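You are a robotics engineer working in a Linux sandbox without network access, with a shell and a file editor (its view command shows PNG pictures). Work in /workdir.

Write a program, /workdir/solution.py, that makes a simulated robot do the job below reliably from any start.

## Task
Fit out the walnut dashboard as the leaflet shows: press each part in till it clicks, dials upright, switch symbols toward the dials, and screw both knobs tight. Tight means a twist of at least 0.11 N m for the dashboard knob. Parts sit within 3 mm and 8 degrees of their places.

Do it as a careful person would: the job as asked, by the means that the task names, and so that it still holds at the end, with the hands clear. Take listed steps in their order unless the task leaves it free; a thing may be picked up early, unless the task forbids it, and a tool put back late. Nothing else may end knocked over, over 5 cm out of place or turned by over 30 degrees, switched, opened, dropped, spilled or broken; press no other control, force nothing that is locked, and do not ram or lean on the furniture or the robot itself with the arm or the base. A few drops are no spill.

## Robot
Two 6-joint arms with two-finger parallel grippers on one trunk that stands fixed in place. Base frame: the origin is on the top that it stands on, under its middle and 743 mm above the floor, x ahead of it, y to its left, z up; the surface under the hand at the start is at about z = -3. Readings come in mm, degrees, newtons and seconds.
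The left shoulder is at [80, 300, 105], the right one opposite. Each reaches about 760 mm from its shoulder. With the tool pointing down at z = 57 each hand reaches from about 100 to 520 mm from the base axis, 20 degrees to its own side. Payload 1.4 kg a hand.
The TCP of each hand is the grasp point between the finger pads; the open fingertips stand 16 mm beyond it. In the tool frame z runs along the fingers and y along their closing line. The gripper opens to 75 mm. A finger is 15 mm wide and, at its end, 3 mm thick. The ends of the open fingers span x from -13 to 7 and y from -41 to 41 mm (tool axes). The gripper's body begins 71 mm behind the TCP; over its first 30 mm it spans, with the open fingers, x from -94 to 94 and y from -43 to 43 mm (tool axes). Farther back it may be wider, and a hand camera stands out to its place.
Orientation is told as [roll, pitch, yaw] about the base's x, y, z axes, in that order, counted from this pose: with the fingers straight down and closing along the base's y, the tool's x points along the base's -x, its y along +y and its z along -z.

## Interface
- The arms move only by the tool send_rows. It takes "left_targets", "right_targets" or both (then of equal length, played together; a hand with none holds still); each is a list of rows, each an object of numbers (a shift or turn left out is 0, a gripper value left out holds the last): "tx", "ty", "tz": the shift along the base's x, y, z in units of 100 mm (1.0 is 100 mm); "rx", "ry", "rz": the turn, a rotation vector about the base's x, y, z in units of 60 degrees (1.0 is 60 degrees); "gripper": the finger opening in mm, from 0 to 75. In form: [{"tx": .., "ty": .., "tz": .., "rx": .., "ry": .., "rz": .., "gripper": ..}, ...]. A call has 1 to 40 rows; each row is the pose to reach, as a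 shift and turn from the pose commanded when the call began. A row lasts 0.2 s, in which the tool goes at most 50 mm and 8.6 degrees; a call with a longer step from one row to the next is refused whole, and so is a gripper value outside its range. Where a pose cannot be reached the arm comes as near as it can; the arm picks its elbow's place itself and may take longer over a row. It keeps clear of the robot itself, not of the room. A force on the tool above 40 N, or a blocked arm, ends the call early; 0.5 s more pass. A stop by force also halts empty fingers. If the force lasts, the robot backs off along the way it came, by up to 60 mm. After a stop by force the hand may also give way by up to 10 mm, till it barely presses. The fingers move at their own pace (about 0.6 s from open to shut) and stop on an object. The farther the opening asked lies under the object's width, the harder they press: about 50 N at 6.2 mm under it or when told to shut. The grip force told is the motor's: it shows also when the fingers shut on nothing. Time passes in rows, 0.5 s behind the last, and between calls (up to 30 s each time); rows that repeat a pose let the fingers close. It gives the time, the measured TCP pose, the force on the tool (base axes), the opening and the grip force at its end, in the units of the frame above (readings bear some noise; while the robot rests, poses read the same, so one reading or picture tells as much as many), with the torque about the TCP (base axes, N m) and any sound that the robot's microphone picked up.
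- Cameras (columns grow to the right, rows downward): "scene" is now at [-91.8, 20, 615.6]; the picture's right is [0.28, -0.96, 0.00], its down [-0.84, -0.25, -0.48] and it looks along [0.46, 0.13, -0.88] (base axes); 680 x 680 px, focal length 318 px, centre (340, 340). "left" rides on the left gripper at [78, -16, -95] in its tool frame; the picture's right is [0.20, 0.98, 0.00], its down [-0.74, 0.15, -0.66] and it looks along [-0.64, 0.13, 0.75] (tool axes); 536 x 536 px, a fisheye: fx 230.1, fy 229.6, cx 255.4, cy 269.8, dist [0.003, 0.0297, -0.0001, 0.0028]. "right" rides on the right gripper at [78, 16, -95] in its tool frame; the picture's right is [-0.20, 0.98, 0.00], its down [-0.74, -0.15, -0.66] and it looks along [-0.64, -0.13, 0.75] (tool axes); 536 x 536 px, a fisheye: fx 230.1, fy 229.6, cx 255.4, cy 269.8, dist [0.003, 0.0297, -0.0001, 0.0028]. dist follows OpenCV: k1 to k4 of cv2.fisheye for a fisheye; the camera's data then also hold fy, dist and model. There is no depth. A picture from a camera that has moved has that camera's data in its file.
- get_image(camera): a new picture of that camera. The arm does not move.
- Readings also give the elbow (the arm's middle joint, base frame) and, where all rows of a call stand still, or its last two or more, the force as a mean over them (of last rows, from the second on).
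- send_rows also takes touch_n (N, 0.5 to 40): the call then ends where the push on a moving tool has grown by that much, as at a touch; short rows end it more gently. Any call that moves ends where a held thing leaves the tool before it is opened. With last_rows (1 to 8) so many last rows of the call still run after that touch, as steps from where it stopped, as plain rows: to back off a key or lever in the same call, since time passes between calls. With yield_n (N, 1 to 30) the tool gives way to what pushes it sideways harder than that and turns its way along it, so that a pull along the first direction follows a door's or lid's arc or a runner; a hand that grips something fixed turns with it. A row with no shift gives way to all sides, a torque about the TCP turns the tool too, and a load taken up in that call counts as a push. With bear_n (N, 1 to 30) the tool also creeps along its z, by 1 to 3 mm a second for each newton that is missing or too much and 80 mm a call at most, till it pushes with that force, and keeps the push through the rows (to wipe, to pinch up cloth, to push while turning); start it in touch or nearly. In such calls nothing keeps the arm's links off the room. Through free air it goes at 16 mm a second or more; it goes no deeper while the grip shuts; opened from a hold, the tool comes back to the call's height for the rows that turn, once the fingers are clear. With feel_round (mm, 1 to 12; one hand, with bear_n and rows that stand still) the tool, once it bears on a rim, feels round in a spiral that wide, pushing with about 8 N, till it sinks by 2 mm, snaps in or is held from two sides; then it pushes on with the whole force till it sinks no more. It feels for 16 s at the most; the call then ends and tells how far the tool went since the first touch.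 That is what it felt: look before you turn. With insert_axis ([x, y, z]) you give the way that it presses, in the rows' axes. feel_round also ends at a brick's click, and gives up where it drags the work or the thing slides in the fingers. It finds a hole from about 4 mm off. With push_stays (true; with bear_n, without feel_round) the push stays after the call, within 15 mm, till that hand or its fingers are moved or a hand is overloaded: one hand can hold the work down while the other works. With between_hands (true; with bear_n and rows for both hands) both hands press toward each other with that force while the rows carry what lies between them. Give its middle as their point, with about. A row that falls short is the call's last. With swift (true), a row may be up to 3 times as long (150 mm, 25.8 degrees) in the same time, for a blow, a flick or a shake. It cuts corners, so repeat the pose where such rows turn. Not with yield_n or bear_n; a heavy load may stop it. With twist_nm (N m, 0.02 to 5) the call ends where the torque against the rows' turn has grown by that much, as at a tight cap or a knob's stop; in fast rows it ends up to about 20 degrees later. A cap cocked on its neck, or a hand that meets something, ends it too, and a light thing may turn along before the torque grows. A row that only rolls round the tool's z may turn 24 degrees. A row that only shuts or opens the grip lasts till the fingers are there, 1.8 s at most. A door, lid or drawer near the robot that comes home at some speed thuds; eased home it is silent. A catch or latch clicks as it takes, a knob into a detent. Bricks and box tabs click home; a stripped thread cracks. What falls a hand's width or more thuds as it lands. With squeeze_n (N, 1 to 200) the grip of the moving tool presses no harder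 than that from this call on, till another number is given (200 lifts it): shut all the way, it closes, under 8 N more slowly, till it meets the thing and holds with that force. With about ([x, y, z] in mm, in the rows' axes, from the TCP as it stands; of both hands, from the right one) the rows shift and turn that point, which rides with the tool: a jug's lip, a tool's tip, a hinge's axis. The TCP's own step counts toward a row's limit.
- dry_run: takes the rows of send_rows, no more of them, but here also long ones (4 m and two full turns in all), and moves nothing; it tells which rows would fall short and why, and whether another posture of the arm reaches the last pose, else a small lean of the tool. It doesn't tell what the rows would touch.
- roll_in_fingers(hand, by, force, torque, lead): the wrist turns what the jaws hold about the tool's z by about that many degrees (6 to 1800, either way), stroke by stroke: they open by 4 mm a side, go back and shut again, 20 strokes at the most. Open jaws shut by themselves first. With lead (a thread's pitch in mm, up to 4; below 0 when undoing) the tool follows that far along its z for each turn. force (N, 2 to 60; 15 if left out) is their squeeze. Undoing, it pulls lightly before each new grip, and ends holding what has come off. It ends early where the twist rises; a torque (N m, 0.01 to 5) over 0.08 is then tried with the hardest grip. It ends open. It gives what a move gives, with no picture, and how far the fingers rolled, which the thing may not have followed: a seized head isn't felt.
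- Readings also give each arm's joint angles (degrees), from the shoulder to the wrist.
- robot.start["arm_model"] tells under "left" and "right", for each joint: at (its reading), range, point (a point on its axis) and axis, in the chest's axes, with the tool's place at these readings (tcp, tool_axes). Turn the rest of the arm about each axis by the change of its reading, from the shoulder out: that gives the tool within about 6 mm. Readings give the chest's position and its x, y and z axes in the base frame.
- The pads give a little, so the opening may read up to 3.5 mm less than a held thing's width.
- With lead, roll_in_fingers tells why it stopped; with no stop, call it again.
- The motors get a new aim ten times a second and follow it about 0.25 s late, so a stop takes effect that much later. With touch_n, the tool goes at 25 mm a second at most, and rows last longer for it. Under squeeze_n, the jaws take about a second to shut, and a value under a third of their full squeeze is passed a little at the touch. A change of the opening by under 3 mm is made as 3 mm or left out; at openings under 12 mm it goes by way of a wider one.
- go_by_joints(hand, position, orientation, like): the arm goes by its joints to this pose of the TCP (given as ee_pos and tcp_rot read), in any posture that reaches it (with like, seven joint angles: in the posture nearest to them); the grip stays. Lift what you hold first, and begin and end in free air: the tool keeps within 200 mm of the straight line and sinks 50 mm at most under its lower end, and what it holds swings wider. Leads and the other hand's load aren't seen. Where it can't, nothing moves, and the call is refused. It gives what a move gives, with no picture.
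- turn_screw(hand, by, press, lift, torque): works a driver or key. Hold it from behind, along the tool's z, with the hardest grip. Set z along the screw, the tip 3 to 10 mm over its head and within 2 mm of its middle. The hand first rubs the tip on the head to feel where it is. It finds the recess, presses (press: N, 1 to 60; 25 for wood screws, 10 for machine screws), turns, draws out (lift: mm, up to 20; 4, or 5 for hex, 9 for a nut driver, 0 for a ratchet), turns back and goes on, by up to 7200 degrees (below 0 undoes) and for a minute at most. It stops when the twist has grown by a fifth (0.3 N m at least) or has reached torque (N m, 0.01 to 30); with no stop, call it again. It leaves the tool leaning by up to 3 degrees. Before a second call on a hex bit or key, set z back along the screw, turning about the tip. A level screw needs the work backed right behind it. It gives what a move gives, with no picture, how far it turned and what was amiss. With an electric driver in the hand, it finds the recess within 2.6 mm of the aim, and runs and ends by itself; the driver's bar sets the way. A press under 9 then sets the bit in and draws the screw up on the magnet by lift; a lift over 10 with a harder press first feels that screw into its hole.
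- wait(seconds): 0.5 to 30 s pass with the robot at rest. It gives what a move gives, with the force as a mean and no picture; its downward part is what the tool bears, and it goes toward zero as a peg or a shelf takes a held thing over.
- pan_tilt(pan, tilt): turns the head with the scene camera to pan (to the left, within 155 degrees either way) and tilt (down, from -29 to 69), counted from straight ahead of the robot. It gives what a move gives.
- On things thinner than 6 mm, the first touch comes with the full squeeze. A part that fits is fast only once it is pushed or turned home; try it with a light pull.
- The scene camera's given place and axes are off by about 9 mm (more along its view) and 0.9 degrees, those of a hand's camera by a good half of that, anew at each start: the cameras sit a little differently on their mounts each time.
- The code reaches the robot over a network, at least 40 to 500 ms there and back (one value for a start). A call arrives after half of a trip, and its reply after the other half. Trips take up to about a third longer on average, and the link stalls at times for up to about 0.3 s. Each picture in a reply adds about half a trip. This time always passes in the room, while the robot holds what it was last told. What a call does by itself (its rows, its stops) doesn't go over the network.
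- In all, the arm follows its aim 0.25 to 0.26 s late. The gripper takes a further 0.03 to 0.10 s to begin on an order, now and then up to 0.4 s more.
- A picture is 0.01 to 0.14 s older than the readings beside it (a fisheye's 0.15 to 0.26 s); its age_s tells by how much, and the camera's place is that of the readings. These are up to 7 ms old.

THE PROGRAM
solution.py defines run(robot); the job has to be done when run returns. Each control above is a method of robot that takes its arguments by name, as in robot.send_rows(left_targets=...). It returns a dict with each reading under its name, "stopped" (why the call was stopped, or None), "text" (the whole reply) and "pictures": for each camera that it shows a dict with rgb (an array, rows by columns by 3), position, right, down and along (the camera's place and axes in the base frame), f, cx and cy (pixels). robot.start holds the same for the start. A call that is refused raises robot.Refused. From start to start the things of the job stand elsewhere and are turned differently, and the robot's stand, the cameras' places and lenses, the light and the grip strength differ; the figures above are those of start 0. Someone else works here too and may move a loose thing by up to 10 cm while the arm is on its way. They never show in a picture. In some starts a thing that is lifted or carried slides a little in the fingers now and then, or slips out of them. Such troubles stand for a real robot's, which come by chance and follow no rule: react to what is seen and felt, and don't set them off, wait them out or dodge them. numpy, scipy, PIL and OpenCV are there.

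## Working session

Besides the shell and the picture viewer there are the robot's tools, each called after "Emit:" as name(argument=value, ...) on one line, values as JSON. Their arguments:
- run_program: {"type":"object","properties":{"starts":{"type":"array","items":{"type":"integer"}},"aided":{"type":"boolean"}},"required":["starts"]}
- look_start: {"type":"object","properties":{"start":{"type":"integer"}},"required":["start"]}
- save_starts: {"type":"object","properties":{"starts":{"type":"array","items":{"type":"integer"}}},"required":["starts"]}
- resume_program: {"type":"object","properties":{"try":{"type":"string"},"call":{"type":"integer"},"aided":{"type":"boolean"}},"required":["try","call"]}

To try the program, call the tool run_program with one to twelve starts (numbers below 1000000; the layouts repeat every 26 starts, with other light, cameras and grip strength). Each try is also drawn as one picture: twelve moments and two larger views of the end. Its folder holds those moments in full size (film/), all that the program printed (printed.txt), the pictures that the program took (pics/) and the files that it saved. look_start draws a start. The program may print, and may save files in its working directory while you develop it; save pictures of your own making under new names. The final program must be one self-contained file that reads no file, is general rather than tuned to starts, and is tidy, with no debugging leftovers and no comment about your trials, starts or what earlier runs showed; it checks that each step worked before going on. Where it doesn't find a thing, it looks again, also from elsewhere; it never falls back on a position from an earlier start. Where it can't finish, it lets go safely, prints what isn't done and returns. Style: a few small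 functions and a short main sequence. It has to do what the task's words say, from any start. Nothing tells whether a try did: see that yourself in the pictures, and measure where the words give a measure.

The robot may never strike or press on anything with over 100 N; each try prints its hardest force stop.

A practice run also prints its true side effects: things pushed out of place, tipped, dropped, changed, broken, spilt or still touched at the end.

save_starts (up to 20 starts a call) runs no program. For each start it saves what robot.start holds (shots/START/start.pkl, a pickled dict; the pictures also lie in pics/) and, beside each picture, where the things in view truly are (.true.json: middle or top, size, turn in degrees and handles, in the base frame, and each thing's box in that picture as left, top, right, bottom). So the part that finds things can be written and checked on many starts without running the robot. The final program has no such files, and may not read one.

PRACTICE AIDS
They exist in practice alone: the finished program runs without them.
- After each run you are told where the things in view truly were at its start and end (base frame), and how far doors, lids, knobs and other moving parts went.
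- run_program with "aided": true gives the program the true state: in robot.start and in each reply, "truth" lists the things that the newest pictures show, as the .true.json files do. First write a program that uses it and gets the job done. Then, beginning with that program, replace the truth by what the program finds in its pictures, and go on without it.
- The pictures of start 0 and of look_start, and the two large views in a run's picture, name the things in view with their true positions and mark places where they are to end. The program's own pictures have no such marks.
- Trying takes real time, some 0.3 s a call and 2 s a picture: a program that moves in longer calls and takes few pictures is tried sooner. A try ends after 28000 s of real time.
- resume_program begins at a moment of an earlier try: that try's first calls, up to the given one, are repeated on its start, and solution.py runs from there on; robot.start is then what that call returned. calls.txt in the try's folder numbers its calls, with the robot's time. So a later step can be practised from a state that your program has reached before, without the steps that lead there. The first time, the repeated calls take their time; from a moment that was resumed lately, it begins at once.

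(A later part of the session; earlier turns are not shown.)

```bash
cd /workdir/dev; cat src/10_geometry.py src/20_shapes.py src/25_parts.py src/30_arm.py
```

```text
"""Fit out the walnut dashboard: dials, vents, lamps, switches, lighter, knobs.

Lengths are in mm and angles in radians; a pose is a 4 x 4 matrix in the base frame.
"""
import collections
import contextlib
import itertools

import cv2
import numpy as np
from scipy import ndimage, optimize
from scipy.spatial.transform import Rotation

DEG = np.pi / 180
X, Y, Z = range(3)
inv, norm = np.linalg.inv, np.linalg.norm


# ---------------------------------------------------------------- geometry

def shift(x=0.0, y=0.0, z=0.0):
    p = np.stack(np.broadcast_arrays(x, y, z), -1)
    pose = np.tile(np.eye(4), p.shape[:-1] + (1, 1))
    pose[..., :3, 3] = p
    return pose


def turn(axis, angle):
    i, j = (axis + 1) % 3, (axis + 2) % 3
    pose = np.tile(np.eye(4), np.shape(angle) + (1, 1))
    pose[..., i, i] = pose[..., j, j] = np.cos(angle)
    pose[..., j, i] = np.sin(angle)
    pose[..., i, j] = -np.sin(angle)
    return pose


def nudge(v):
    """The pose of a shift v[:3] and a rotation vector v[3:]."""
    pose = shift(*v[:3])
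    pose[:3, :3] = cv2.Rodrigues(np.array(v[3:], float))[0]
    return pose


def carry(pose, points):
    """Points (n x 3, or a single one) moved by one pose or by each of many."""
    points = np.asarray(points, float)
    if points.ndim == 1:
        return pose[..., :3, :3] @ points + pose[..., :3, 3]
    return points @ np.swapaxes(pose[..., :3, :3], -1, -2) + pose[..., None, :3, 3]


def rotvec(a, b):
    """The turn from pose b to pose a, in base axes."""
    return Rotation.from_matrix(a[..., :3, :3] @ np.swapaxes(b[..., :3, :3], -1, -2)).as_rotvec()


def grid(*axes):
    return np.array(list(itertools.product(*axes)), float)


# ---------------------------------------------------------------- the arm's chain

LOW = DEG * np.array([-148, -88, 2, -88, -88, -118])
HIGH = DEG * np.array([148, 118, 175, 88, 88, 118])
UPPER_ARM, FOREARM, WRIST, ELBOW_BEND = 264.0, 252.3, 74.0, 13.77 * DEG
STRETCHED = ELBOW_BEND + 12 * DEG  # the straightest elbow that is planned with
TOOL = np.array([44.0, 0.0, 166.3])


def chain(base, q):
    """The frames of the six links and of the tool at joint angles q."""
    q = np.moveaxis(q, -1, 0)
    steps = [base @ turn(Z, q[0]), shift(20) @ turn(Y, q[1]),
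             shift(z=UPPER_ARM) @ turn(Y, q[2] - ELBOW_BEND),
             shift(z=FOREARM) @ turn(Y, q[3] + ELBOW_BEND),
             shift(z=WRIST) @ turn(X, q[4]), turn(Z, q[5]), shift(*TOOL)]
    return list(itertools.accumulate(steps, np.matmul))


def solve(base, pose):
    """The joint angles for a tool pose; where it is too far away, the arm stays a little short of straight."""
    x, y, z = np.moveaxis(carry(pose, -TOOL) - base[:3, 3], -1, 0)
    heading = np.arctan2(y, x)
    m = turn(Z, -heading) @ pose
    pitch = np.arctan2(m[..., 0, 2], m[..., 2, 2]) % (2 * np.pi)
    r, h = np.hypot(x, y) - 20 - WRIST * np.sin(pitch), z - WRIST * np.cos(pitch)
    c = np.clip((r * r + h * h - UPPER_ARM ** 2 - FOREARM ** 2) / (2 * UPPER_ARM * FOREARM), -1, np.cos(9 * DEG))
    bend = np.arccos(c)
    lift = np.arctan2(r, h) - np.arctan2(FOREARM * np.sin(bend), UPPER_ARM + FOREARM * c)
    elbow = bend + ELBOW_BEND
    return np.stack([heading, lift, elbow, pitch - lift - elbow, -np.arcsin(np.clip(m[..., 1, 2], -1, 1)),
                     np.arctan2(m[..., 1, 0], m[..., 1, 1])], -1)


# ---------------------------------------------------------------- the gripper

DOWN = turn(Y, np.pi)
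OPEN = 75.0
PINCH, FINGERTIP = np.array([1.0, 0.0, 11.5]), np.array([2.0, 0.0, 16.0])  # where parts are held and pressed
# A finger's cross-sections in the tool frame: z, x of its back edge, thickness.
FINGER = np.array([(16, -4, 2), (0, -16, 5.5), (-20, -34, 10.5), (-38, -59, 17), (-58, -91, 24), (-75, -91, 24)])
FINGER_FRONT = 7.0
# Balls that fill a finger (x, y from its pad, z, radius) and the rest of the hand (x, y, z, radius).
FINGER_BALLS = np.array([(4.5, 1.5, 14, 2), (4, 2.5, 6, 3), (3, 4, -5, 4.5), (1, 6, -20, 7), (-2, 9, -38, 10),
                         (-3, 10, -47, 11), (-4, 11, -57, 13), (-34, 11, -57, 13), (-2, 1.5, 14, 2), (-8, 2.5, 5, 3),
                         (-14, 4, -5, 4.5), (-21, 5, -14, 5), (-28, 6, -22, 6), (-37, 7, -30, 7), (-46, 8, -39, 9),
                         (-55, 9, -46, 10), (-64, 11, -54, 12), (-82, 7, -59, 10), (-82, 18, -59, 10)])
HAND_BALLS = np.array([(x, y, -77, 14) for x in (-84, -44, -4) for y in (-31, 0, 31)]
                      + [(-44, 0, z, 32) for z in (-105, -140, -175)]
                      + [(-82, 0, -98, 18), (10, 5, -122, 10), (45, 10, -119, 10)])


# The robot keeps a wider hull clear of itself: the rims of the open fingers, whatever their opening, and the bulk.
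BULK = np.array([(86, 18, -103, 12.5), (99, 15, -109, 6), (90, 27, -110, 11), (-86, 0, -85, 15), (-44, 0, -150, 25)])
RIM = np.array([(6, 39, 16, 3.5), (5, 45, -13, 5), (4, 62, -55, 6), (-11, 44, -63, 23), (-87, 56, -57, 12),
                (-30, 43, -30, 14), (-10, 39, 17, 3)])
HULL = np.vstack([*np.linspace(RIM, np.roll(RIM, 1, 0), 4, endpoint=False)])
HULL = np.vstack([HULL, HULL * [1, -1, 1, 1], BULK])


def hand_balls(width, side):
    """Balls (x, y, z, radius) that fill the hand and its camera, in the tool frame."""
    finger = FINGER_BALLS + [0, width / 2, 0, 0]
    return np.vstack([finger, finger * [1, -1, 1, 1], HAND_BALLS * [1, -side, 1, 1], [(89, -19 * side, -108, 21)]])


def finger_pieces(width):
    """The corners of convex pieces that make up both fingers."""
    return [np.array([(x, sign * (width / 2 + y), z) for z, back, thickness in pair
                      for x, y in ((back, 0), (FINGER_FRONT, 0), (FINGER_FRONT, thickness), (back, thickness))])
            for sign in (-1, 1) for pair in zip(FINGER, FINGER[1:])]


# ---------------------------------------------------------------- the dashboard

# The panel's frame: on its top, x to the right along the rows, y toward the dials.
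PANEL_HALF, PANEL_HEIGHT, BENCH_HALF = (235, 95), 72.0, (585, 360)
LABELS = np.array([(x, 17, 0) for x in (-114, -38, 38, 114)] + [(x, -21, 0) for x in (-50, 0, 50)]
                  + [(x, -78, 0) for x in (-100, -50, 0, 50, 100)] + [(x, -68, 0) for x in (-200, -148, 190)], float)
LABEL_SIZE = np.array([30, 7.5])
STUDS, STUD_HEIGHT = [(-200, -44), (-148, -44)], 13.0
LEAFLET_HALF, LEAFLET_LENGTH, LEAFLET_LEAN = 210, 308, 30 * DEG
# The leaflet's nine drawings: middle, width, height and slant in degrees.
DRAWINGS = [(-135, 233, 112, 45, -10), (-1, 223, 96, 39, -10), (134, 221, 93, 37, -10),
            (-132, 131, 128, 54, -10), (0, 138, 102, 42, -10), (109, 141, 84, 51, -8),
            (-109, 45, 82, 52, -6), (0, 58, 111, 46, -10), (134, 54, 120, 48, 0)]


class Box:
    """An obstacle: a box about the origin of its pose, its upright edges rounded."""

    def __init__(self, pose, half, rounding=0.0):
        self.pose, self.half, self.rounding = pose, np.array(half, float), rounding

    def distance(self, points):
        p = abs(carry(inv(self.pose), points)) - self.half
        x, y, z = p[..., 0] + self.rounding, p[..., 1] + self.rounding, p[..., 2]
        side = np.hypot(np.maximum(x, 0), np.maximum(y, 0)) + np.minimum(np.maximum(x, y), 0) - self.rounding
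        return np.hypot(np.maximum(side, 0), np.maximum(z, 0)) + np.minimum(np.maximum(side, z), 0)

    def blocks(self, eye, points):
        """Whether the box lies between the eye and each point."""
        a, b = carry(inv(self.pose), eye), carry(inv(self.pose), points)
        near, far = np.sort([(sign * self.half - a) / (b - a + 1e-9) for sign in (-1, 1)], 0)
        return np.maximum(near.max(-1), 0) < np.minimum(far.min(-1), 1)


def clearance(centres, radii, boxes):
    """The least gap between any ball and any box, for each set of balls (up to 60 mm)."""
    gap = np.full(centres.shape[:-1], 60.0)
    for box in boxes:
        extent = abs(box.pose[:3, :3]) @ box.half + 60 + radii.max()
        in_x, in_y, in_z = (abs(centres[..., axis] - box.pose[axis, 3]) < extent[axis] for axis in (X, Y, Z))
        near = in_x & in_y & in_z
        gap[near] = np.minimum(gap[near], box.distance(centres[near]) - np.broadcast_to(radii, gap.shape)[near])
    return gap.min(-1)


# ---------------------------------------------------------------- the parts

BLACK, PAINT, CREAM, METAL, STEEL = range(5)
TELLING = np.array([1, 1, 1, 0.4, 0.3])  # how much each finish counts; metal mirrors what is round it


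class Shape:
    """A body stacked along z from rings: (z, half width, finish up to the next ring).

    z = 0 rests on the panel once the part is home. With oblong, it has corners and is that much longer in y.
    """

    def __init__(self, name, rings, rests, oblong=None):
        self.name, self.oblong = name, oblong
        self.z, self.r, finishes = np.array(rings, float).T
        self.bottom, self.top = self.z[0], self.z[-1]
        self.half = np.array([self.r.max(), self.r.max() + (oblong or 0), (self.top - self.bottom) / 2])
        self.middle = np.array([0, 0, self.bottom + self.half[2]])
        radius = norm(self.half[:2]) if oblong else self.half[0] + 2
        self.balls = np.array([(0, 0, self.bottom + radius / 2, radius), (0, 0, self.top - radius / 2, radius)])
        cuts = np.ceil(np.hypot(np.diff(self.z), np.diff(self.r)) / 4)
        steps = np.concatenate([i + np.arange(n) / n for i, n in enumerate(cuts)] + [[len(cuts)]])
        z, r = (np.interp(steps, np.arange(len(rings)), column)[:, None] for column in (self.z, self.r))
        x, y = np.cos(np.arange(41) * np.pi / 20), np.sin(np.arange(41) * np.pi / 20)
        if oblong:
            x, y = [x, y] / np.maximum(abs(x), abs(y))
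        self.mesh(np.stack([r * x, (r + (oblong or 0)) * y, z + 0 * x], -1), finishes[steps[:-1].astype(int)])
        poses = [turn(Y, tilt * DEG) @ turn(Z, spin * DEG) @ shift(*-self.middle) for tilt, spin in rests]
        self.rests = [shift(z=-carry(pose, self.edges)[:, 2].min()) @ pose for pose in poses]

    def mesh(self, corners, finishes):
        """Facets with their areas and finishes, and the edges between each two of them."""
        a, b, c, d = corners[:-1, :-1], corners[:-1, 1:], corners[1:, 1:], corners[1:, :-1]
        self.facets, self.areas = (a + b + c + d).reshape(-1, 3) / 4, np.cross(c - a, d - b).reshape(-1, 3) / 2
        self.finishes = np.repeat(finishes, a.shape[1]).astype(int)
        self.streaky = (self.finishes >= METAL) & (abs(self.areas[:, 2]) < norm(self.areas, axis=1) / 3)
        index = np.arange(len(self.facets)).reshape(a.shape[:2])
        self.edges = np.concatenate([b + c, (c + d)[:-1]]).reshape(-1, 3) / 2
        self.spans = np.concatenate([c - b, (c - d)[:-1]]).reshape(-1, 3)
        self.between = np.stack([np.r_[index, index[:-1]].ravel(), np.r_[np.roll(index, -1, 1), index[1:]].ravel()])

    def exposed(self, points, eye):
        """Whether the body leaves the line from each point to the eye free."""
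        rays = (eye - points) / norm(eye - points, axis=1, keepdims=True)
        x, y, z = (points + rays * np.array([1, 2, 4, 7, 10, 14, 19, 25, 32, 40])[:, None, None]).T
        r = np.maximum(abs(x), abs(y) - self.oblong) if self.oblong else np.hypot(x, y)
        return (r > np.interp(z, self.z, self.r, 0, 0) - 0.4).all(1)

    def aspect(self, eye):
        """What an eye sees: the outlines' edges, and the facets with their apparent areas."""
        rays = eye - self.facets
        areas = (self.areas * rays).sum(1) / norm(rays, axis=1)
        looks = np.where(areas > 0, self.finishes, -1)[self.between]
        edges, facets = np.flatnonzero(looks[0] != looks[1]), np.flatnonzero(areas > 0)[::2]
        facets = facets[self.exposed(self.facets[facets], eye)]
        return edges[self.exposed(self.edges[edges], eye)], facets, 2 * areas[facets]


def bezelled(body, rim):
    return [(-34, 0, body), (-34, 24.2, body), (-32, 25.8, body), (0, 25.8, rim), (0, 28.6, rim), (9.7, 28.6, rim)]


# Rests are (tilt, spin) in degrees; the first is how the part is delivered.
DIAL = Shape("dial", bezelled(PAINT, METAL) + [(9.7, 24.3, BLACK), (9.7, 18.1, PAINT), (9.7, 13.8, BLACK),
                                               (9.7, 0, BLACK)], [(0, 0), (85, 0), (180, 0)])
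VENT = Shape("vent", bezelled(BLACK, BLACK) + [(9.7, 5, METAL), (9.7, 0, METAL)], [(0, 0), (85, 0), (180, 0)])
LAMP = Shape("lamp", [(-21.5, 0, BLACK), (-21.5, 3.9, BLACK), (-19.5, 5.9, BLACK), (0, 5.9, METAL), (0, 9, METAL),
                      (2.3, 9, METAL), (2.3, 8.6, PAINT), (10, 8.3, PAINT), (13, 7.3, PAINT), (13.5, 5, PAINT),
                      (13.5, 0, PAINT)], [(90, 0), (79, 0), (0, 0), (180, 0)])
SWITCH = Shape("switch", [(-25, 0, BLACK), (-25, 9.4, BLACK), (0, 9.8, PAINT), (0, 12.4, PAINT), (7.9, 12.4, PAINT),
                          (7.9, 8.8, PAINT), (11.8, 8.8, PAINT), (11.8, 0, PAINT)],
               [(84, 0), (83, 90), (0, 0), (180, 0)], oblong=4.4)
LIGHTER = Shape("lighter", [(-25.7, 0, STEEL), (-25.7, 9.8, STEEL), (-24, 10.4, STEEL), (0, 10.4, METAL),
                            (0, 13.3, METAL), (15.5, 12.5, METAL), (15.5, 8.1, BLACK), (16, 8.1, BLACK),
                            (16, 0, BLACK)], [(83, 0), (0, 0), (180, 0)])
KNOB = Shape("knob", [(0, 0, BLACK), (0, 7.85, BLACK), (11.2, 7.85, BLACK), (12.7, 13.5, BLACK), (23.2, 13.8, BLACK),
                      (25.7, 11.4, BLACK), (25.8, 8.25, CREAM), (25.8, 0, CREAM)], [(0, 0), (90, 0), (180, 0)])
BLOCK = Shape("block", [(0, 0, PAINT), (0, 20, PAINT), (26, 20, PAINT), (26, 0, PAINT)], [(0, 0)], 50)
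KEYED = (DIAL, SWITCH)  # these have to be the right way round

HUES = {"red": (0, 13), "wooden": (27, 11), "yellow": (47, 11), "green": (135, 35), "blue": (220, 30)}
# The leaflet's steps: shape, colour and place on the panel.
JOBS = [(DIAL, "yellow", -114, 54), (DIAL, "blue", -38, 54), (DIAL, "green", 38, 54), (DIAL, "red", 114, 54),
        (VENT, "black", -190, 54), (VENT, "black", 190, 54),
        (LAMP, "green", -50, -5), (LAMP, "red", 0, -5), (LAMP, "blue", 50, -5),
        (SWITCH, "white", -100, -52), (SWITCH, "blue", -50, -52), (SWITCH, "red", 0, -52),
        (SWITCH, "green", 50, -52), (SWITCH, "yellow", 100, -52), (LIGHTER, "chrome", 190, -44),
        (KNOB, "black", *STUDS[0]), (KNOB, "black", *STUDS[1])]


class Part:
    def __init__(self, shape, colour, *place):
        self.shape, self.colour, self.place = shape, colour, place
        self.name = f"{colour} {shape.name}"
        self.pose = None
        self.decoys, self.mishaps = [], []  # places where it was looked for in vain; tool poses at its setbacks
        self.presses_left = 0  # once it sits in its hole
        self.pinch_limit = AWKWARD  # where a pinch costs more than this, it is shoved out of its corner first
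        self.carried = self.done = False

    def centre(self):
        return carry(self.pose, self.shape.middle)

    def box(self):
        shape = self.shape
        return Box(self.pose @ shift(*shape.middle), shape.half, 0 if shape.oblong else shape.half[0])


# ---------------------------------------------------------------- an arm

# The spread of what calibration finds: joint zeros, camera shift and turn, base shift and lean.
ERROR_SPREAD = np.r_[DEG * np.array([1, 0.7, 0.7, 2, 2, 2]), [6] * 3, [0.5 * DEG] * 3, [8, 8, 4], [1.2 * DEG] * 2]
SAG = DEG * np.array([0, 1.7, 0.3, 2.1, 2.6, 0]) / 1000  # per mm of the hand's lever
WRIST_PLAY, BASE_PLAY = DEG * np.array([0, 0, 0, 0.1, 0.14, 0]), 0.11 * DEG


class Setback(Exception):
    """A step did not work; the part has to be looked for and tried again."""


class Arm:
    def __init__(self, robot, name):
        self.robot, self.name = robot, name
        model, picture = robot.start["arm_model"][name], robot.start["pictures"][name]
        self.base = shift(*model["point"][0][:2], round(robot.start["chest position"][2]) + model["point"][1][2])
        self.side = np.sign(self.base[1, 3])
        self.errors = np.zeros(len(ERROR_SPREAD))
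        self.held, self.hold = None, None
        self.clicks, self.q = 0, None
        self.note(robot.start)
        self.aim, self.aim_known = self.read_pose, False
        self.lens, self.grey = Lens(picture), np.float32(150)
        self.mount = inv(self.read_pose) @ camera_pose(picture)
        self.rest = DEG * np.array([25 * self.side, -35, 110, 60, 0, 0])

    def note(self, reply):
        self.reply = reply
        roll, pitch, yaw = DEG * np.array(reply[self.name + "_tcp_rot"])
        self.read_pose = shift(*reply[self.name + "_ee_pos"]) @ turn(Z, yaw) @ turn(Y, pitch) @ turn(X, roll) @ DOWN
        self.width = reply[self.name + "_width"]
        self.force = np.array(reply[self.name + "_wrist_force"])
        self.follow(self.read_pose)

    def follow(self, read_pose):
        """Take the joint angles from a reading; the first link trails its motor by the gear's play."""
        q = solve(self.base, read_pose)
        if self.q is not None:
            q[0] = np.clip(self.q[0], q[0] - BASE_PLAY, q[0] + BASE_PLAY)
        self.q = q

    # The calibrated model.

    def sag(self, q):
        links = chain(self.base, q)
        weight = carry(links[5], [5, 0, 70])
        lever = np.stack([np.cross(weight - link[..., :3, 3], link[..., :3, axis])[..., 2]
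                          for link, axis in zip(links, (Z, Y, Y, Y, X, Z))], -1)
        return SAG * lever + WRIST_PLAY * np.tanh(lever / 8)

    def true_base(self):
        return self.base @ nudge(np.r_[self.errors[12:], 0])

    def true_mount(self):
        return shift(*self.errors[6:9]) @ self.mount @ nudge(np.r_[0, 0, 0, self.errors[9:12]])

    def links(self, q):
        return chain(self.true_base(), q + self.errors[:6] + self.sag(q))

    def tool(self):
        return self.links(self.q)[-1]

    def aimed(self):
        return self.links(solve(self.base, self.aim))[-1]

    def angles(self, pose):
        """The angles to command for a true tool pose."""
        q = solve(np.eye(4), inv(self.true_base()) @ pose) - self.errors[:6]
        return q - self.sag(q)

    def joints(self, pose, spare=2 * DEG):
        """The same, but NaN where the arm cannot take the pose."""
        q = self.angles(pose)
        fits = ((q > LOW + spare) & (q < HIGH - spare)).all(-1) & (q[..., 2] > STRETCHED + spare)
        return np.where(fits[..., None], q, np.nan)

    def balls(self, q, width, laden=True):
        """Centres and radii of balls that fill the hand, its load and the arm from the elbow on."""
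        links = self.links(q)
        sets = [(links[6], hand_balls(width, self.side)),
                (links[3], np.array([(-70, 0, WRIST, 42), (0, 0, 0, 45), (-45, 0, 25, 35)])),
                (links[2], np.array([(-25, 0, z, 48) for z in (0, 65, 130, 190)]))]
        if laden and self.held:
            sets.append((links[6] @ self.hold, self.held.shape.balls))
        centres = np.concatenate([carry(link, balls[:, :3]) for link, balls in sets], -2)
        return centres, np.concatenate([balls[:, 3] for _, balls in sets])

    def boxes(self, q=None):
        """Boxes round the shoulder, the upper arm, the forearm and the hand."""
        links = self.links(self.q if q is None else q)
        return [Box(self.true_base() @ shift(z=-30), (42, 42, 72), 42),
                Box(links[1] @ shift(z=UPPER_ARM / 2), (40, 45, UPPER_ARM / 2 + 30), 30),
                Box(links[2] @ shift(-25, 0, FOREARM / 2), (50, 50, FOREARM / 2 + 45), 30),
                Box(links[6] @ shift(0, 0, -110), (115, 60, 126), 30)]

    def self_gap(self, q):
        """The hand's gap to what the robot keeps it from, or the wrist's to the zone over the shoulder."""
        links, hull = chain(self.base, q), HULL * [1, -self.side, 1, 1]
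        opposite = shift(y=-2 * self.base[1, 3]) @ self.base
        mounts = [Box(base @ shift(0, y, -100), (depth, 42, 50), 38)
                  for base in (self.base, opposite) for y, depth in ((-68, 42), (0, 38), (68, 42))]
        post = [Box(np.eye(4), (52, 52, 45), 52), Box(shift(14) @ turn(Y, -25 * DEG), (51, 22, 250), 13)]
        true_links, resting = self.links(q), chain(opposite, self.rest * [-1, 1, 1, 1, 1, 1])
        gaps = [(inv(links[0]) @ links[4])[..., 0, 3] - 70]
        for hand, balls, margin in ((links, hull, 3), (true_links, hull[-len(BULK):], 7)):
            gaps.append(clearance(carry(hand[6], balls[:, :3]), balls[:, 3], mounts + post) - margin)
        for upper, hand, margin in ((links, links, 3), (true_links, true_links, -4), (resting, links, 7)):
            x, y, z = carry(inv(upper[1]) @ hand[6], hull[:, :3]).T
            for back, length, radius in ((7, 39, 50), (4, UPPER_ARM, 36)):
                away = np.sqrt((x + back) ** 2 + y ** 2 + (z - np.clip(z, -5, length)) ** 2).T
                gaps.append((away - hull[:, 3]).min(-1) - radius - margin)
        return np.min(gaps, 0)

    # Moves.

    def call(self, control, **arguments):
        """Run one of the robot's controls. False if the hand is not aimed where rows told it to go."""
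        try:
            reply = getattr(self.robot, control)(**arguments)
        except self.robot.Refused as refusal:
            raise Setback(f"{control} was refused: {refusal}") from refusal
        self.note(reply)
        self.clicks += "snap" in reply["text"] or "click" in reply["text"]
        if control != "send_rows" or reply["stopped"] or "out of reach" in reply["text"]:
            self.aim, self.aim_known = self.read_pose, False
            return False
        return True

    def send(self, poses, gripper=None, **options):
        """Command poses as rows, and a moment to come to rest. False if the call ended early."""
        poses = [*poses, poses[-1], poses[-1]]
        for first in range(0, len(poses), 40):
            batch = np.array(poses[first:first + 40])
            steps = np.c_[(batch - self.aim)[:, :3, 3] / 100, rotvec(batch, self.aim) / (60 * DEG)]
            rows = [dict(zip(("tx", "ty", "tz", "rx", "ry", "rz"), step)) for step in steps.tolist()]
            if gripper is not None:
                rows[0]["gripper"] = float(np.clip(gripper, 0, OPEN))
            arrived = self.call("send_rows", **{self.name + "_targets": rows}, **options)
            if arrived:
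                self.aim = batch[-1]
            if self.held and self.width < 6:
                raise Setback("it slipped out of the fingers")
            if not arrived:
                return False
        return True

    def resync(self):
        """In free air, make the commanded pose known again; close to itself the robot refuses, and it has to wait."""
        aim = self.read_pose
        with contextlib.suppress(Setback):
            self.call("go_by_joints", hand=self.name, position=self.reply[self.name + "_ee_pos"],
                      orientation=self.reply[self.name + "_tcp_rot"])
            self.aim, self.aim_known = aim, True

    def sweep(self, stations, gripper=None, pace=1.0):
        """Go through joint stations, easing in and out."""
        if not self.aim_known:
            self.resync()
        stations = np.vstack([solve(self.base, self.aim), *stations])
        q = np.concatenate([np.linspace(a, b, 200) for a, b in zip(stations, stations[1:])])
        poses = chain(self.base, q)[-1]
        effort = np.r_[0, np.cumsum(np.maximum(norm(np.diff(poses[:, :3, 3], axis=0), axis=1) / 42,
                                               norm(rotvec(poses[1:], poses[:-1]), axis=1) / (7.2 * DEG)))] / pace
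        count = int(effort[-1]) + 3
        speed = np.minimum(np.minimum(np.arange(count) + 1, count - np.arange(count)), 3)
        marks = np.cumsum(speed) / speed.sum() * effort[-1]
        rows = chain(self.base, np.stack([np.interp(marks, effort, column) for column in q.T], -1))[-1]
        if not self.send(rows, gripper):
            raise Setback("the arm was stopped on its way")

    def line(self, pose, step=12.0, gripper=None, **options):
        """Aim the true tool straight to a pose, as far as the arm can follow."""
        start = self.aimed() @ shift(*PINCH)
        move, spin = carry(pose, PINCH) - start[:3, 3], start[:3, :3].T @ rotvec(pose, start)
        count = int(max(norm(move) / step, norm(spin) / (5 * DEG))) + 1
        q = self.angles(np.array([shift(*move * t) @ start @ nudge(np.r_[0, 0, 0, spin * t]) @ shift(*-PINCH)
                                  for t in np.arange(1, count + 1) / count]))
        return self.send(chain(self.base, np.clip(q, LOW, HIGH))[-1], gripper, **options)

    def glide(self, x=0.0, y=0.0, z=0.0, **options):
        return self.line(shift(x, y, z) @ self.aimed(), **options)

    def approach(self, pose, point, within):
        """Go to a near pose, working off the joints' friction till a point of the tool is within (aside, high)."""
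        self.line(pose @ inv(self.tool()) @ self.aimed(), 8)
        for tries_left in range(6, -1, -1):
            tool = self.tool()
            miss, twist = carry(pose, point) - carry(tool, point), rotvec(pose, tool)
            off = np.array([norm(miss[:2]), abs(miss[2])]) > within
            blocked = norm(miss) > 20 or norm(self.force) > 12
            if not tries_left or blocked or not (off.any() or norm(twist) > 1 * DEG):
                return miss
            pivot = shift(*carry(self.aimed(), point))
            self.line(pivot @ nudge(np.r_[miss * [0.8, 0.8, 0.55], 0.7 * twist]) @ inv(pivot) @ self.aimed())

    def lower(self, pose, point, lag):
        """Let the tool down to a pose, or till it lags that far behind its aim. Gives the height that is left."""
        slack = (carry(self.tool(), point) - carry(self.aimed(), point))[2]
        for _ in range(30):
            miss = carry(pose, point) - carry(self.tool(), point)
            behind = (carry(self.tool(), point) - carry(self.aimed(), point))[2] - slack
            if miss[2] > -1 or behind > lag or not self.glide(*miss[:2] / 2, max(miss[2], -3)):
                break
        if behind > lag:
            self.glide(z=behind)
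        return -miss[2]

    def grip(self, opening, **options):
        self.send([self.aim], opening, **options)
```

```bash
cd /workdir/dev; cat src/40_view.py src/50_finding.py
```

```text
# ---------------------------------------------------------------- pictures

SIGHT = 480.0  # how far off a small part can still be made out


def camera_pose(picture):
    pose = shift(*picture["position"])
    pose[:3, :3] = Rotation.from_matrix(np.c_[picture["right"], picture["down"], picture["along"]]).as_matrix()
    return pose


def sample(image, pixels, how=cv2.INTER_LINEAR):
    """The image's values at an array of (column, row) places."""
    flat = np.asarray(pixels, np.float32).reshape(-1, 2)
    table = np.pad(flat, ((0, 1024 - len(flat) % 1024), (0, 0))).reshape(-1, 1024, 2)
    values = cv2.remap(image, table, None, how).reshape((-1,) + image.shape[2:])
    return values[:len(flat)].reshape(np.shape(pixels)[:-1] + image.shape[2:])


def plane(xs, ys):
    return np.stack(np.broadcast_arrays(xs[None], ys[:, None], 0.0), -1)


def peak(values):
    """The place (between samples) and the height of the maximum along the last axis."""
    i = np.argmax(values[..., 1:-1], -1) + 1
    a, b, c = (np.take_along_axis(values, i[..., None] + k, -1)[..., 0] for k in (-1, 0, 1))
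    return i + np.clip(0.5 * (a - c) / np.minimum(a - 2 * b + c, -1e-9), -1, 1), b


class Lens:
    def __init__(self, picture):
        self.focal = np.array([picture["f"], picture["fy"]])
        self.centre = np.array([picture["cx"], picture["cy"]])
        self.bend = np.r_[picture["dist"][::-1], 1]
        self.shape = picture["rgb"].shape[:2]

    def project(self, points):
        off = np.hypot(points[..., 0], points[..., 1]) + 1e-9
        angle = np.arctan2(off, points[..., 2])
        scale = angle * np.polyval(self.bend, angle ** 2) / off
        return points[..., :2] * scale[..., None] * self.focal + self.centre


def open_field(lens, hands):
    """The pixels that grippers leave free; each is given as its pose before the camera and its opening."""
    free = cv2.circle(np.zeros(lens.shape, np.uint8), lens.centre.round().astype(int).tolist(), 268, 1, -1)
    for pose, width in hands:
        for piece in finger_pieces(width):
            cv2.fillConvexPoly(free, cv2.convexHull(lens.project(carry(pose, piece)).round().astype(np.int32)), 0)
    free[int(lens.project(carry(hands[0][0], [(-90, 0, -62), (7, 0, -62)]))[:, 1].min()):] = 0
    return cv2.erode(free, np.ones((7, 7), np.uint8), borderValue=0)


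class View:
    """A picture from a hand's camera, with the camera's pose and what stands in its way."""

    def __init__(self, arm, rgb, screens, hands):
        self.arm, self.rgb, self.screens, self.q = arm, rgb, screens, arm.q
        self.place()
        self.field = open_field(arm.lens, [(inv(self.camera) @ hand.tool(), hand.width) for hand in hands])

    def place(self, correction=np.eye(4)):
        self.tool = correction @ self.arm.links(self.q)[-1]
        self.camera = self.tool @ self.arm.true_mount()
        return self

    def colours(self, pixels):
        """In units of the table's grey."""
        return sample(self.rgb, pixels) / self.arm.grey

    def project(self, points):
        return self.arm.lens.project(carry(inv(self.camera), points))

    def covers(self, spots):
        return self.shows(spots) & (norm(spots - self.camera[:3, 3], axis=1) < SIGHT)

    def shows(self, points, boxes=()):
        seen = sample(self.field, self.project(points), cv2.INTER_NEAREST) > 0
        for box in [*self.screens, *boxes]:
            seen &= ~box.blocks(self.camera[:3, 3], points)
        return seen


# ---------------------------------------------------------------- calibration marks

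def find_labels(view, panel, half):
    """Where the view shows grey name plates on the wood, in the panel's frame."""
    redness = view.rgb[..., 0].astype(np.float32) - view.rgb[..., 2]

    def look(image, points):
        return sample(image, view.project(carry(panel, points)), cv2.INTER_CUBIC)

    area = plane(np.arange(-half[0], half[0]), np.arange(-half[1], half[1]))
    plate = np.pad(np.zeros((7, 29), np.float32), ((3, 3), (6, 6)), constant_values=1)
    likeness = cv2.matchTemplate(look(redness, area), plate, cv2.TM_CCOEFF_NORMED)
    found = []
    for row, column in np.argwhere((likeness > 0.65) & (likeness == ndimage.maximum_filter(likeness, (11, 31)))):
        centre = area[row + 6, column + 20]
        patch = look(redness, centre + plane(np.arange(-80, 81) / 4, np.arange(-30, 31) / 4))
        ends = []
        for profile in (patch[22:39].mean(0), patch[:, 36:125].mean(1)):
            slope, middle = ndimage.gaussian_filter1d(profile, 3, order=1), len(profile) // 2
            ends.append([peak(-slope[middle::-1]), peak(slope[middle:])])
        reach, contrast = np.moveaxis(ends, -1, 0)
        rim = centre + grid([-17.5, 0, 17.5], [-5.5, 5.5], [0])
        if ((abs(reach.sum(1) / 4 / LABEL_SIZE - 1) < [0.2, 0.35]).all() and contrast.min() > 0.6
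                and look(view.rgb, rim).max() < 240 and look(redness, rim).min() > 12):
            found.append(centre + np.r_[(reach[:, 1] - reach[:, 0]) / 8, 0])
    return np.reshape(found, (-1, 3))


def name_labels(points):
    """For found plates, the index of each in LABELS (or -1), from their pattern alone."""
    seen, known = points @ [1, 1j, 0], LABELS @ [1, 1j, 0]
    i, j, k, m = np.indices((len(seen), len(seen), len(known), len(known))).reshape(4, -1)
    scale = (known[k] - known[m]) / (seen[i] - seen[j] + 1e-9)
    keep = (abs(scale - 1) < 0.3) & (k < m)
    if keep.any():
        misses = abs((scale[keep, None] * (seen - seen[i[keep], None]) + known[k[keep], None])[..., None] - known)
        best = misses[np.maximum(0, 1 - (misses.min(2) / 8) ** 2).sum(1).argmax()]
        if (best.min(1) < 8).sum() >= 8:
            return np.where(best.min(1) < 8, best.argmin(1), -1)
    return np.full(len(seen), -1)


# ---------------------------------------------------------------- finding parts

PITCH = 1.5  # of the grid on which places are tried
RESTING = np.array([3, 3, 0, 0, 0, 0.2])  # the spread of a pose on a level top


def evidence(rgb, colour):
    """From -1 to 1, how much each pixel (1 = the table's grey) looks like each finish."""
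    hue, saturation, value = cv2.split(cv2.cvtColor(rgb, cv2.COLOR_RGB2HSV))
    vivid = np.clip((saturation * value / (value + 0.15) - 0.22) / 0.1, -1, 1)
    black = np.minimum((0.66 - value) / 0.22, -vivid)
    cream = np.minimum((value + 2.5 * (rgb[..., 1] - rgb[..., 2]) - 1.15) / 0.2, (0.4 - saturation) / 0.1)
    paint = cream
    if colour in HUES:
        middle, spread = HUES[colour]
        paint = np.minimum(vivid, (spread - abs((hue - middle + 180) % 360 - 180)) / 3)
    glint = cv2.morphologyEx(value, cv2.MORPH_GRADIENT, np.ones((3, 3))) / 0.15 - 0.5
    grey = np.minimum(0.5 - vivid, 0.7 - black)
    return np.clip([black, paint, cream, np.minimum(glint, grey), np.minimum(0.6, grey)], -1, 1)


def edge_field(rgb):
    """The strength of edges (0 to 1) times the cosine and sine of twice their direction."""
    rgb = cv2.GaussianBlur(np.log(rgb + 0.25), (0, 0), 0.7)
    rows, columns = np.gradient(rgb, axis=(0, 1))
    field = ((rows - 1j * columns) ** 2).mean(-1)
    field /= abs(field) + 0.05 ** 2
    return [field.real, field.imag]


def template(shape, pose, eye):
    """What the eye would see of a shape, cast on the plane z = 0: places, layers, their weights and their worth."""
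    def cast(points):
        points = carry(pose, points)
        return (eye + (points - eye) * eye[2] / (eye[2] - points[:, 2:])) @ [1, 1j, 0]

    edges, facets, areas = shape.aspect(carry(inv(pose), eye))
    areas = areas / 6 * TELLING[shape.finishes[facets]]
    streaks = shape.streaky[facets] & (abs(pose[2, 2]) < 0.5)  # lights show on metal as lines along its axis
    lines = np.vstack([shape.edges[edges], shape.facets[facets[streaks]]])
    spans = cast(lines + np.vstack([shape.spans[edges], np.tile([0, 0, 1], (streaks.sum(), 1))])) - cast(lines)
    lengths = abs(spans[:len(edges)]) * TELLING[shape.finishes[shape.between[:, edges]]].max(0)
    spans = np.exp(2j * np.angle(spans)) * np.r_[lengths, areas[streaks]]
    return (cast(np.vstack([shape.facets[facets], lines, lines])),
            np.r_[shape.finishes[facets], np.repeat([5, 6], len(lines))],
            np.r_[areas, spans.real, spans.imag], np.r_[areas, lengths, np.zeros(len(lines) + streaks.sum())])


def match(view, part, poses, reach, boxes):
    """How well the view agrees with each pose, shifted over a level grid: the score and its greatest possible value."""
    frame = shift(*carry(poses[0], part.shape.middle))
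    if not reach:
        frame[:3, :3] = view.camera[:3, :3]
    size = int(1.5 * norm(part.shape.half) / PITCH) + 4
    area = carry(frame, plane(*[PITCH * np.arange(-size - reach, size + reach + 1)] * 2))
    rgb, seen = view.colours(view.project(area)), view.shows(area, boxes)
    rgb /= np.clip(np.percentile(np.r_[rgb[seen, 1], 1], 65), 0.65, 1.3)
    layers = (np.array([*evidence(rgb, part.colour), *edge_field(rgb), seen]) * seen).astype(np.float32)
    windows = np.lib.stride_tricks.sliding_window_view(layers, (2 * reach + 1,) * 2, (1, 2))
    results = []
    for pose in inv(frame) @ poses:
        places, kinds, weights, worth = template(part.shape, pose, (inv(frame) @ view.camera)[:3, 3])
        columns, rows = np.clip(np.round(np.array([places.real, places.imag]) / PITCH).astype(int) + size, 0, 2 * size)
        results.append([np.tensordot(np.float32(weights), windows[kinds, rows, columns], 1),
                        np.tensordot(np.float32(worth), windows[-1, rows, columns], 1) + 0.1 * worth.sum()])
    return np.moveaxis(results, 1, 0)


def agreement(views, part, poses, reach, boxes):
    score, most = sum(match(view, part, np.array(poses), reach, boxes) for view in views)
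    return score / most if reach else score.ravel() / most.mean()


def edge_misses(view, shape, poses, reach, boxes):
    """Across the first pose's outline: how far the picture's edges and the other poses' outlines lie from it."""
    edges = shape.aspect(carry(inv(poses[0]), view.camera[:3, 3]))[0]
    edges = edges[view.shows(carry(poses[0], shape.edges[edges]), boxes)]
    pixels = view.project(carry(poses, shape.edges[edges]))
    spans = view.project(carry(poses[0], shape.edges[edges] + shape.spans[edges])) - pixels[0]
    lengths = norm(spans, axis=1) + 1e-9
    normals = spans[:, ::-1] * [1, -1] / lengths[:, None]
    steps = np.arange(-reach - 1, reach + 1.1, 0.5)
    places = pixels[0, :, None] + steps[:, None] * normals[:, None]
    lines = np.mean([view.colours(places + spans[:, None] * side) for side in (-0.33, 0, 0.33)], 0)
    slopes = norm(lines[:, 3:] - lines[:, :-3], axis=-1)
    middles = (steps[3:] + steps[:-3]) / 2
    where, height = peak(slopes * np.exp(-0.7 * (middles / reach) ** 2))
    strengths = np.clip(height / 0.15 - 0.15, 0, 1)
    return ((pixels[1:] - pixels[0]) * normals).sum(-1).T, middles[0] + where / 2, lengths, strengths


def refine(views, shape, pose, spread, axes=np.eye(4), boxes=(), reaches=(5, 4, 3, 2, 2)):
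    """Draw a pose onto the pictures' edges, within a spread (3 shifts, 3 turns) along the given axes.

    Gives the pose and the share of its outline that lies on edges.
    """
    frame = shift(*carry(pose, shape.middle) - axes[:3, 3]) @ axes
    values, share = np.zeros(6), 0.0

    def moved(amounts):
        return frame @ nudge(amounts * spread) @ inv(frame) @ pose

    for reach in reaches:
        poses = np.array([moved(values + step) for step in np.r_[np.zeros((1, 6)), 0.01 * np.eye(6)]])
        found = [edge_misses(view, shape, poses, reach, boxes) for view in views]
        slopes, misses, lengths, strengths = map(np.concatenate, zip(*found))
        slopes, step = slopes / 0.01, np.zeros(6)
        for scale in (reach, reach / 2, reach / 3, reach / 3):
            trusted = slopes.T * lengths * strengths / 8 / (1 + ((misses - slopes @ step) / scale) ** 2)
            step = np.linalg.solve(trusted @ slopes + np.eye(6), trusted @ misses - values)
        values += step
        share = strengths[abs(misses - slopes @ step) < 0.9].sum() / max(len(misses), 20)
    return moved(values), share


def search(views, part, place, rests, reach, boxes=()):
    """The likeliest poses of the part at rest near a place on a level top, each with its agreement (0 to 1)."""
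    poses = []
    for rest in rests:
        period = 360 if abs(rest[2, 2]) < 0.9 else 180 if part.shape.oblong else 1
        poses += list(shift(*place) @ turn(Z, np.arange(0, period, 12) * DEG) @ rest)
    reach = int(reach / PITCH)
    score = agreement(views, part, poses, reach, boxes)
    tops = np.argwhere(score == ndimage.maximum_filter(score, 3))
    tops = tops[np.argsort(-score[tuple(tops.T)])[:4]]
    return [(score[i, y, x], shift(PITCH * (x - reach), PITCH * (y - reach)) @ poses[i]) for i, y, x in tops]


def locate(views, part, place, rests, reach, boxes=()):
    """The agreement (0 to 1) and exact pose of the part near a place."""
    fits = []
    for score, rough in search(views, part, place, rests, reach, boxes):
        for slide in (0, -2, 2) if abs(rough[2, 2]) < 0.9 else [0]:
            pose, share = refine(views, part.shape, shift(*slide * rough[:2, 2]) @ rough, RESTING, boxes=boxes)
            fits.append((0.7 * score + 0.3 * share - 0.08 * (pose[2, 2] < -0.9), pose))
    score, pose = max(fits, key=lambda fit: fit[0])
    seen = max(view.shows(carry(pose, part.shape.facets), boxes).mean() for view in views)
    return score * min(1, seen / (0.4 if part.colour in HUES else 0.8)), pose  # a glimpse tells little but for its hue


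def standing_out(views, area, boxes):
    """The places of an area of the table that are not bare in the views."""
    total, count = 0, 0.3
    for view in views:
        rgb = view.rgb / view.arm.grey
        value = rgb.mean(-1)
        odd = np.clip(np.maximum(np.maximum(np.ptp(rgb, axis=-1) / 0.2 - 0.6, (0.6 - value) / 0.15),
                                 cv2.morphologyEx(value, cv2.MORPH_GRADIENT, np.ones((3, 3))) / 0.2 - 0.6), 0, 1)
        weight = view.shows(area, boxes) * (400 / norm(area - view.camera[:3, 3], axis=-1)) ** 4
        total, count = total + weight * sample(odd, view.project(area)), count + weight
    odd = cv2.GaussianBlur((total / count) ** 2, (0, 0), 2.2)
    return area[(odd > 0.12) & (odd == ndimage.maximum_filter(odd, 7))]


def spot_parts(cell, views, parts, places, rests=slice(None)):
    """Set the poses of those missing parts that the views show near places 10 mm over a level top."""
    missing = [part for part in parts if part.pose is None]
    known, fixed = cell.part_boxes(), cell.fixtures()
    finds = []
    for place in places:
        near = [view for view in views if view.shows(place, known)]
        near.sort(key=lambda view: norm(view.camera[:3, 3] - place))
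        if not near or any(box.distance(place) < 4 for box in known + fixed):
            continue
        patch = near[0].colours(near[0].project(place + plane(*[np.arange(-30, 30, PITCH)] * 2)))
        for part in {part.name: part for part in missing}.values():
            if part.colour not in HUES or (evidence(patch, part.colour)[PAINT] > 0).sum() > 10:
                reach = 12 + 0.6 * part.shape.half[1]
                score, pose = locate(near[:3], part, place - [0, 0, 10], part.shape.rests[rests], reach, known)
                doubts = [norm(decoy - place) < 40 for decoy in part.decoys]
                doubts += [foot.distance(place) < 8 for foot in cell.feet()]
                finds.append((score - 0.08 * sum(doubts), pose, part))
    for score, pose, like in sorted(finds, key=lambda find: -find[0] - 0.25 * (find[2].shape.half[1] > 25)):
        part = next((part for part in missing if part.name == like.name and part.pose is None), None)
        boxes = cell.part_boxes() + fixed
        if part and score > 0.33 and all(box.distance(carry(pose, part.shape.middle)) > 5 for box in boxes):
            part.pose = pose


def dial_top(view, pose):
    """The turn to the top of a dial's face, as a complex number: its coloured arc is open at the bottom."""
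    angles = np.arange(0, 360, 2) * DEG
    ring = carry(pose @ turn(Z, angles), [(0, radius, DIAL.top) for radius in (15.7, 16.7, 17.7)])
    chroma = np.ptp(view.colours(view.project(ring)), axis=-1).mean(1) + 1e-6
    arc = np.clip(3 * chroma / np.percentile(chroma, 60) - 1, 0, 1)
    return 4 * np.mean(arc * np.exp(1j * angles)) * view.shows(ring).all()


def switch_top(view, pose):
    """Above zero if a switch's symbol lies toward its y, else below."""
    face = carry(pose, plane(np.arange(-6, 6.1, 0.5), np.arange(-11, 11.1, 0.5)) + [0, 0, SWITCH.top])
    rgb = view.colours(view.project(face)) + 1e-6
    mark = norm(rgb - np.median(rgb, (0, 1)), axis=-1) / norm(np.median(rgb, (0, 1)))
    return 10 * (mark[-18:].mean() - mark[:18].mean()) * view.shows(face).all()


def facing(views, shape, pose):
    """A standing dial's or switch's pose with its y toward the top of its face, and how clearly that shows."""
    read = dial_top if shape is DIAL else switch_top
    top = sum(read(view, refine([view], shape, pose, RESTING * [1, 1, 0, 0, 0, 0])[0]) for view in views)
    return pose @ turn(Z, np.angle(top)), abs(top)
```

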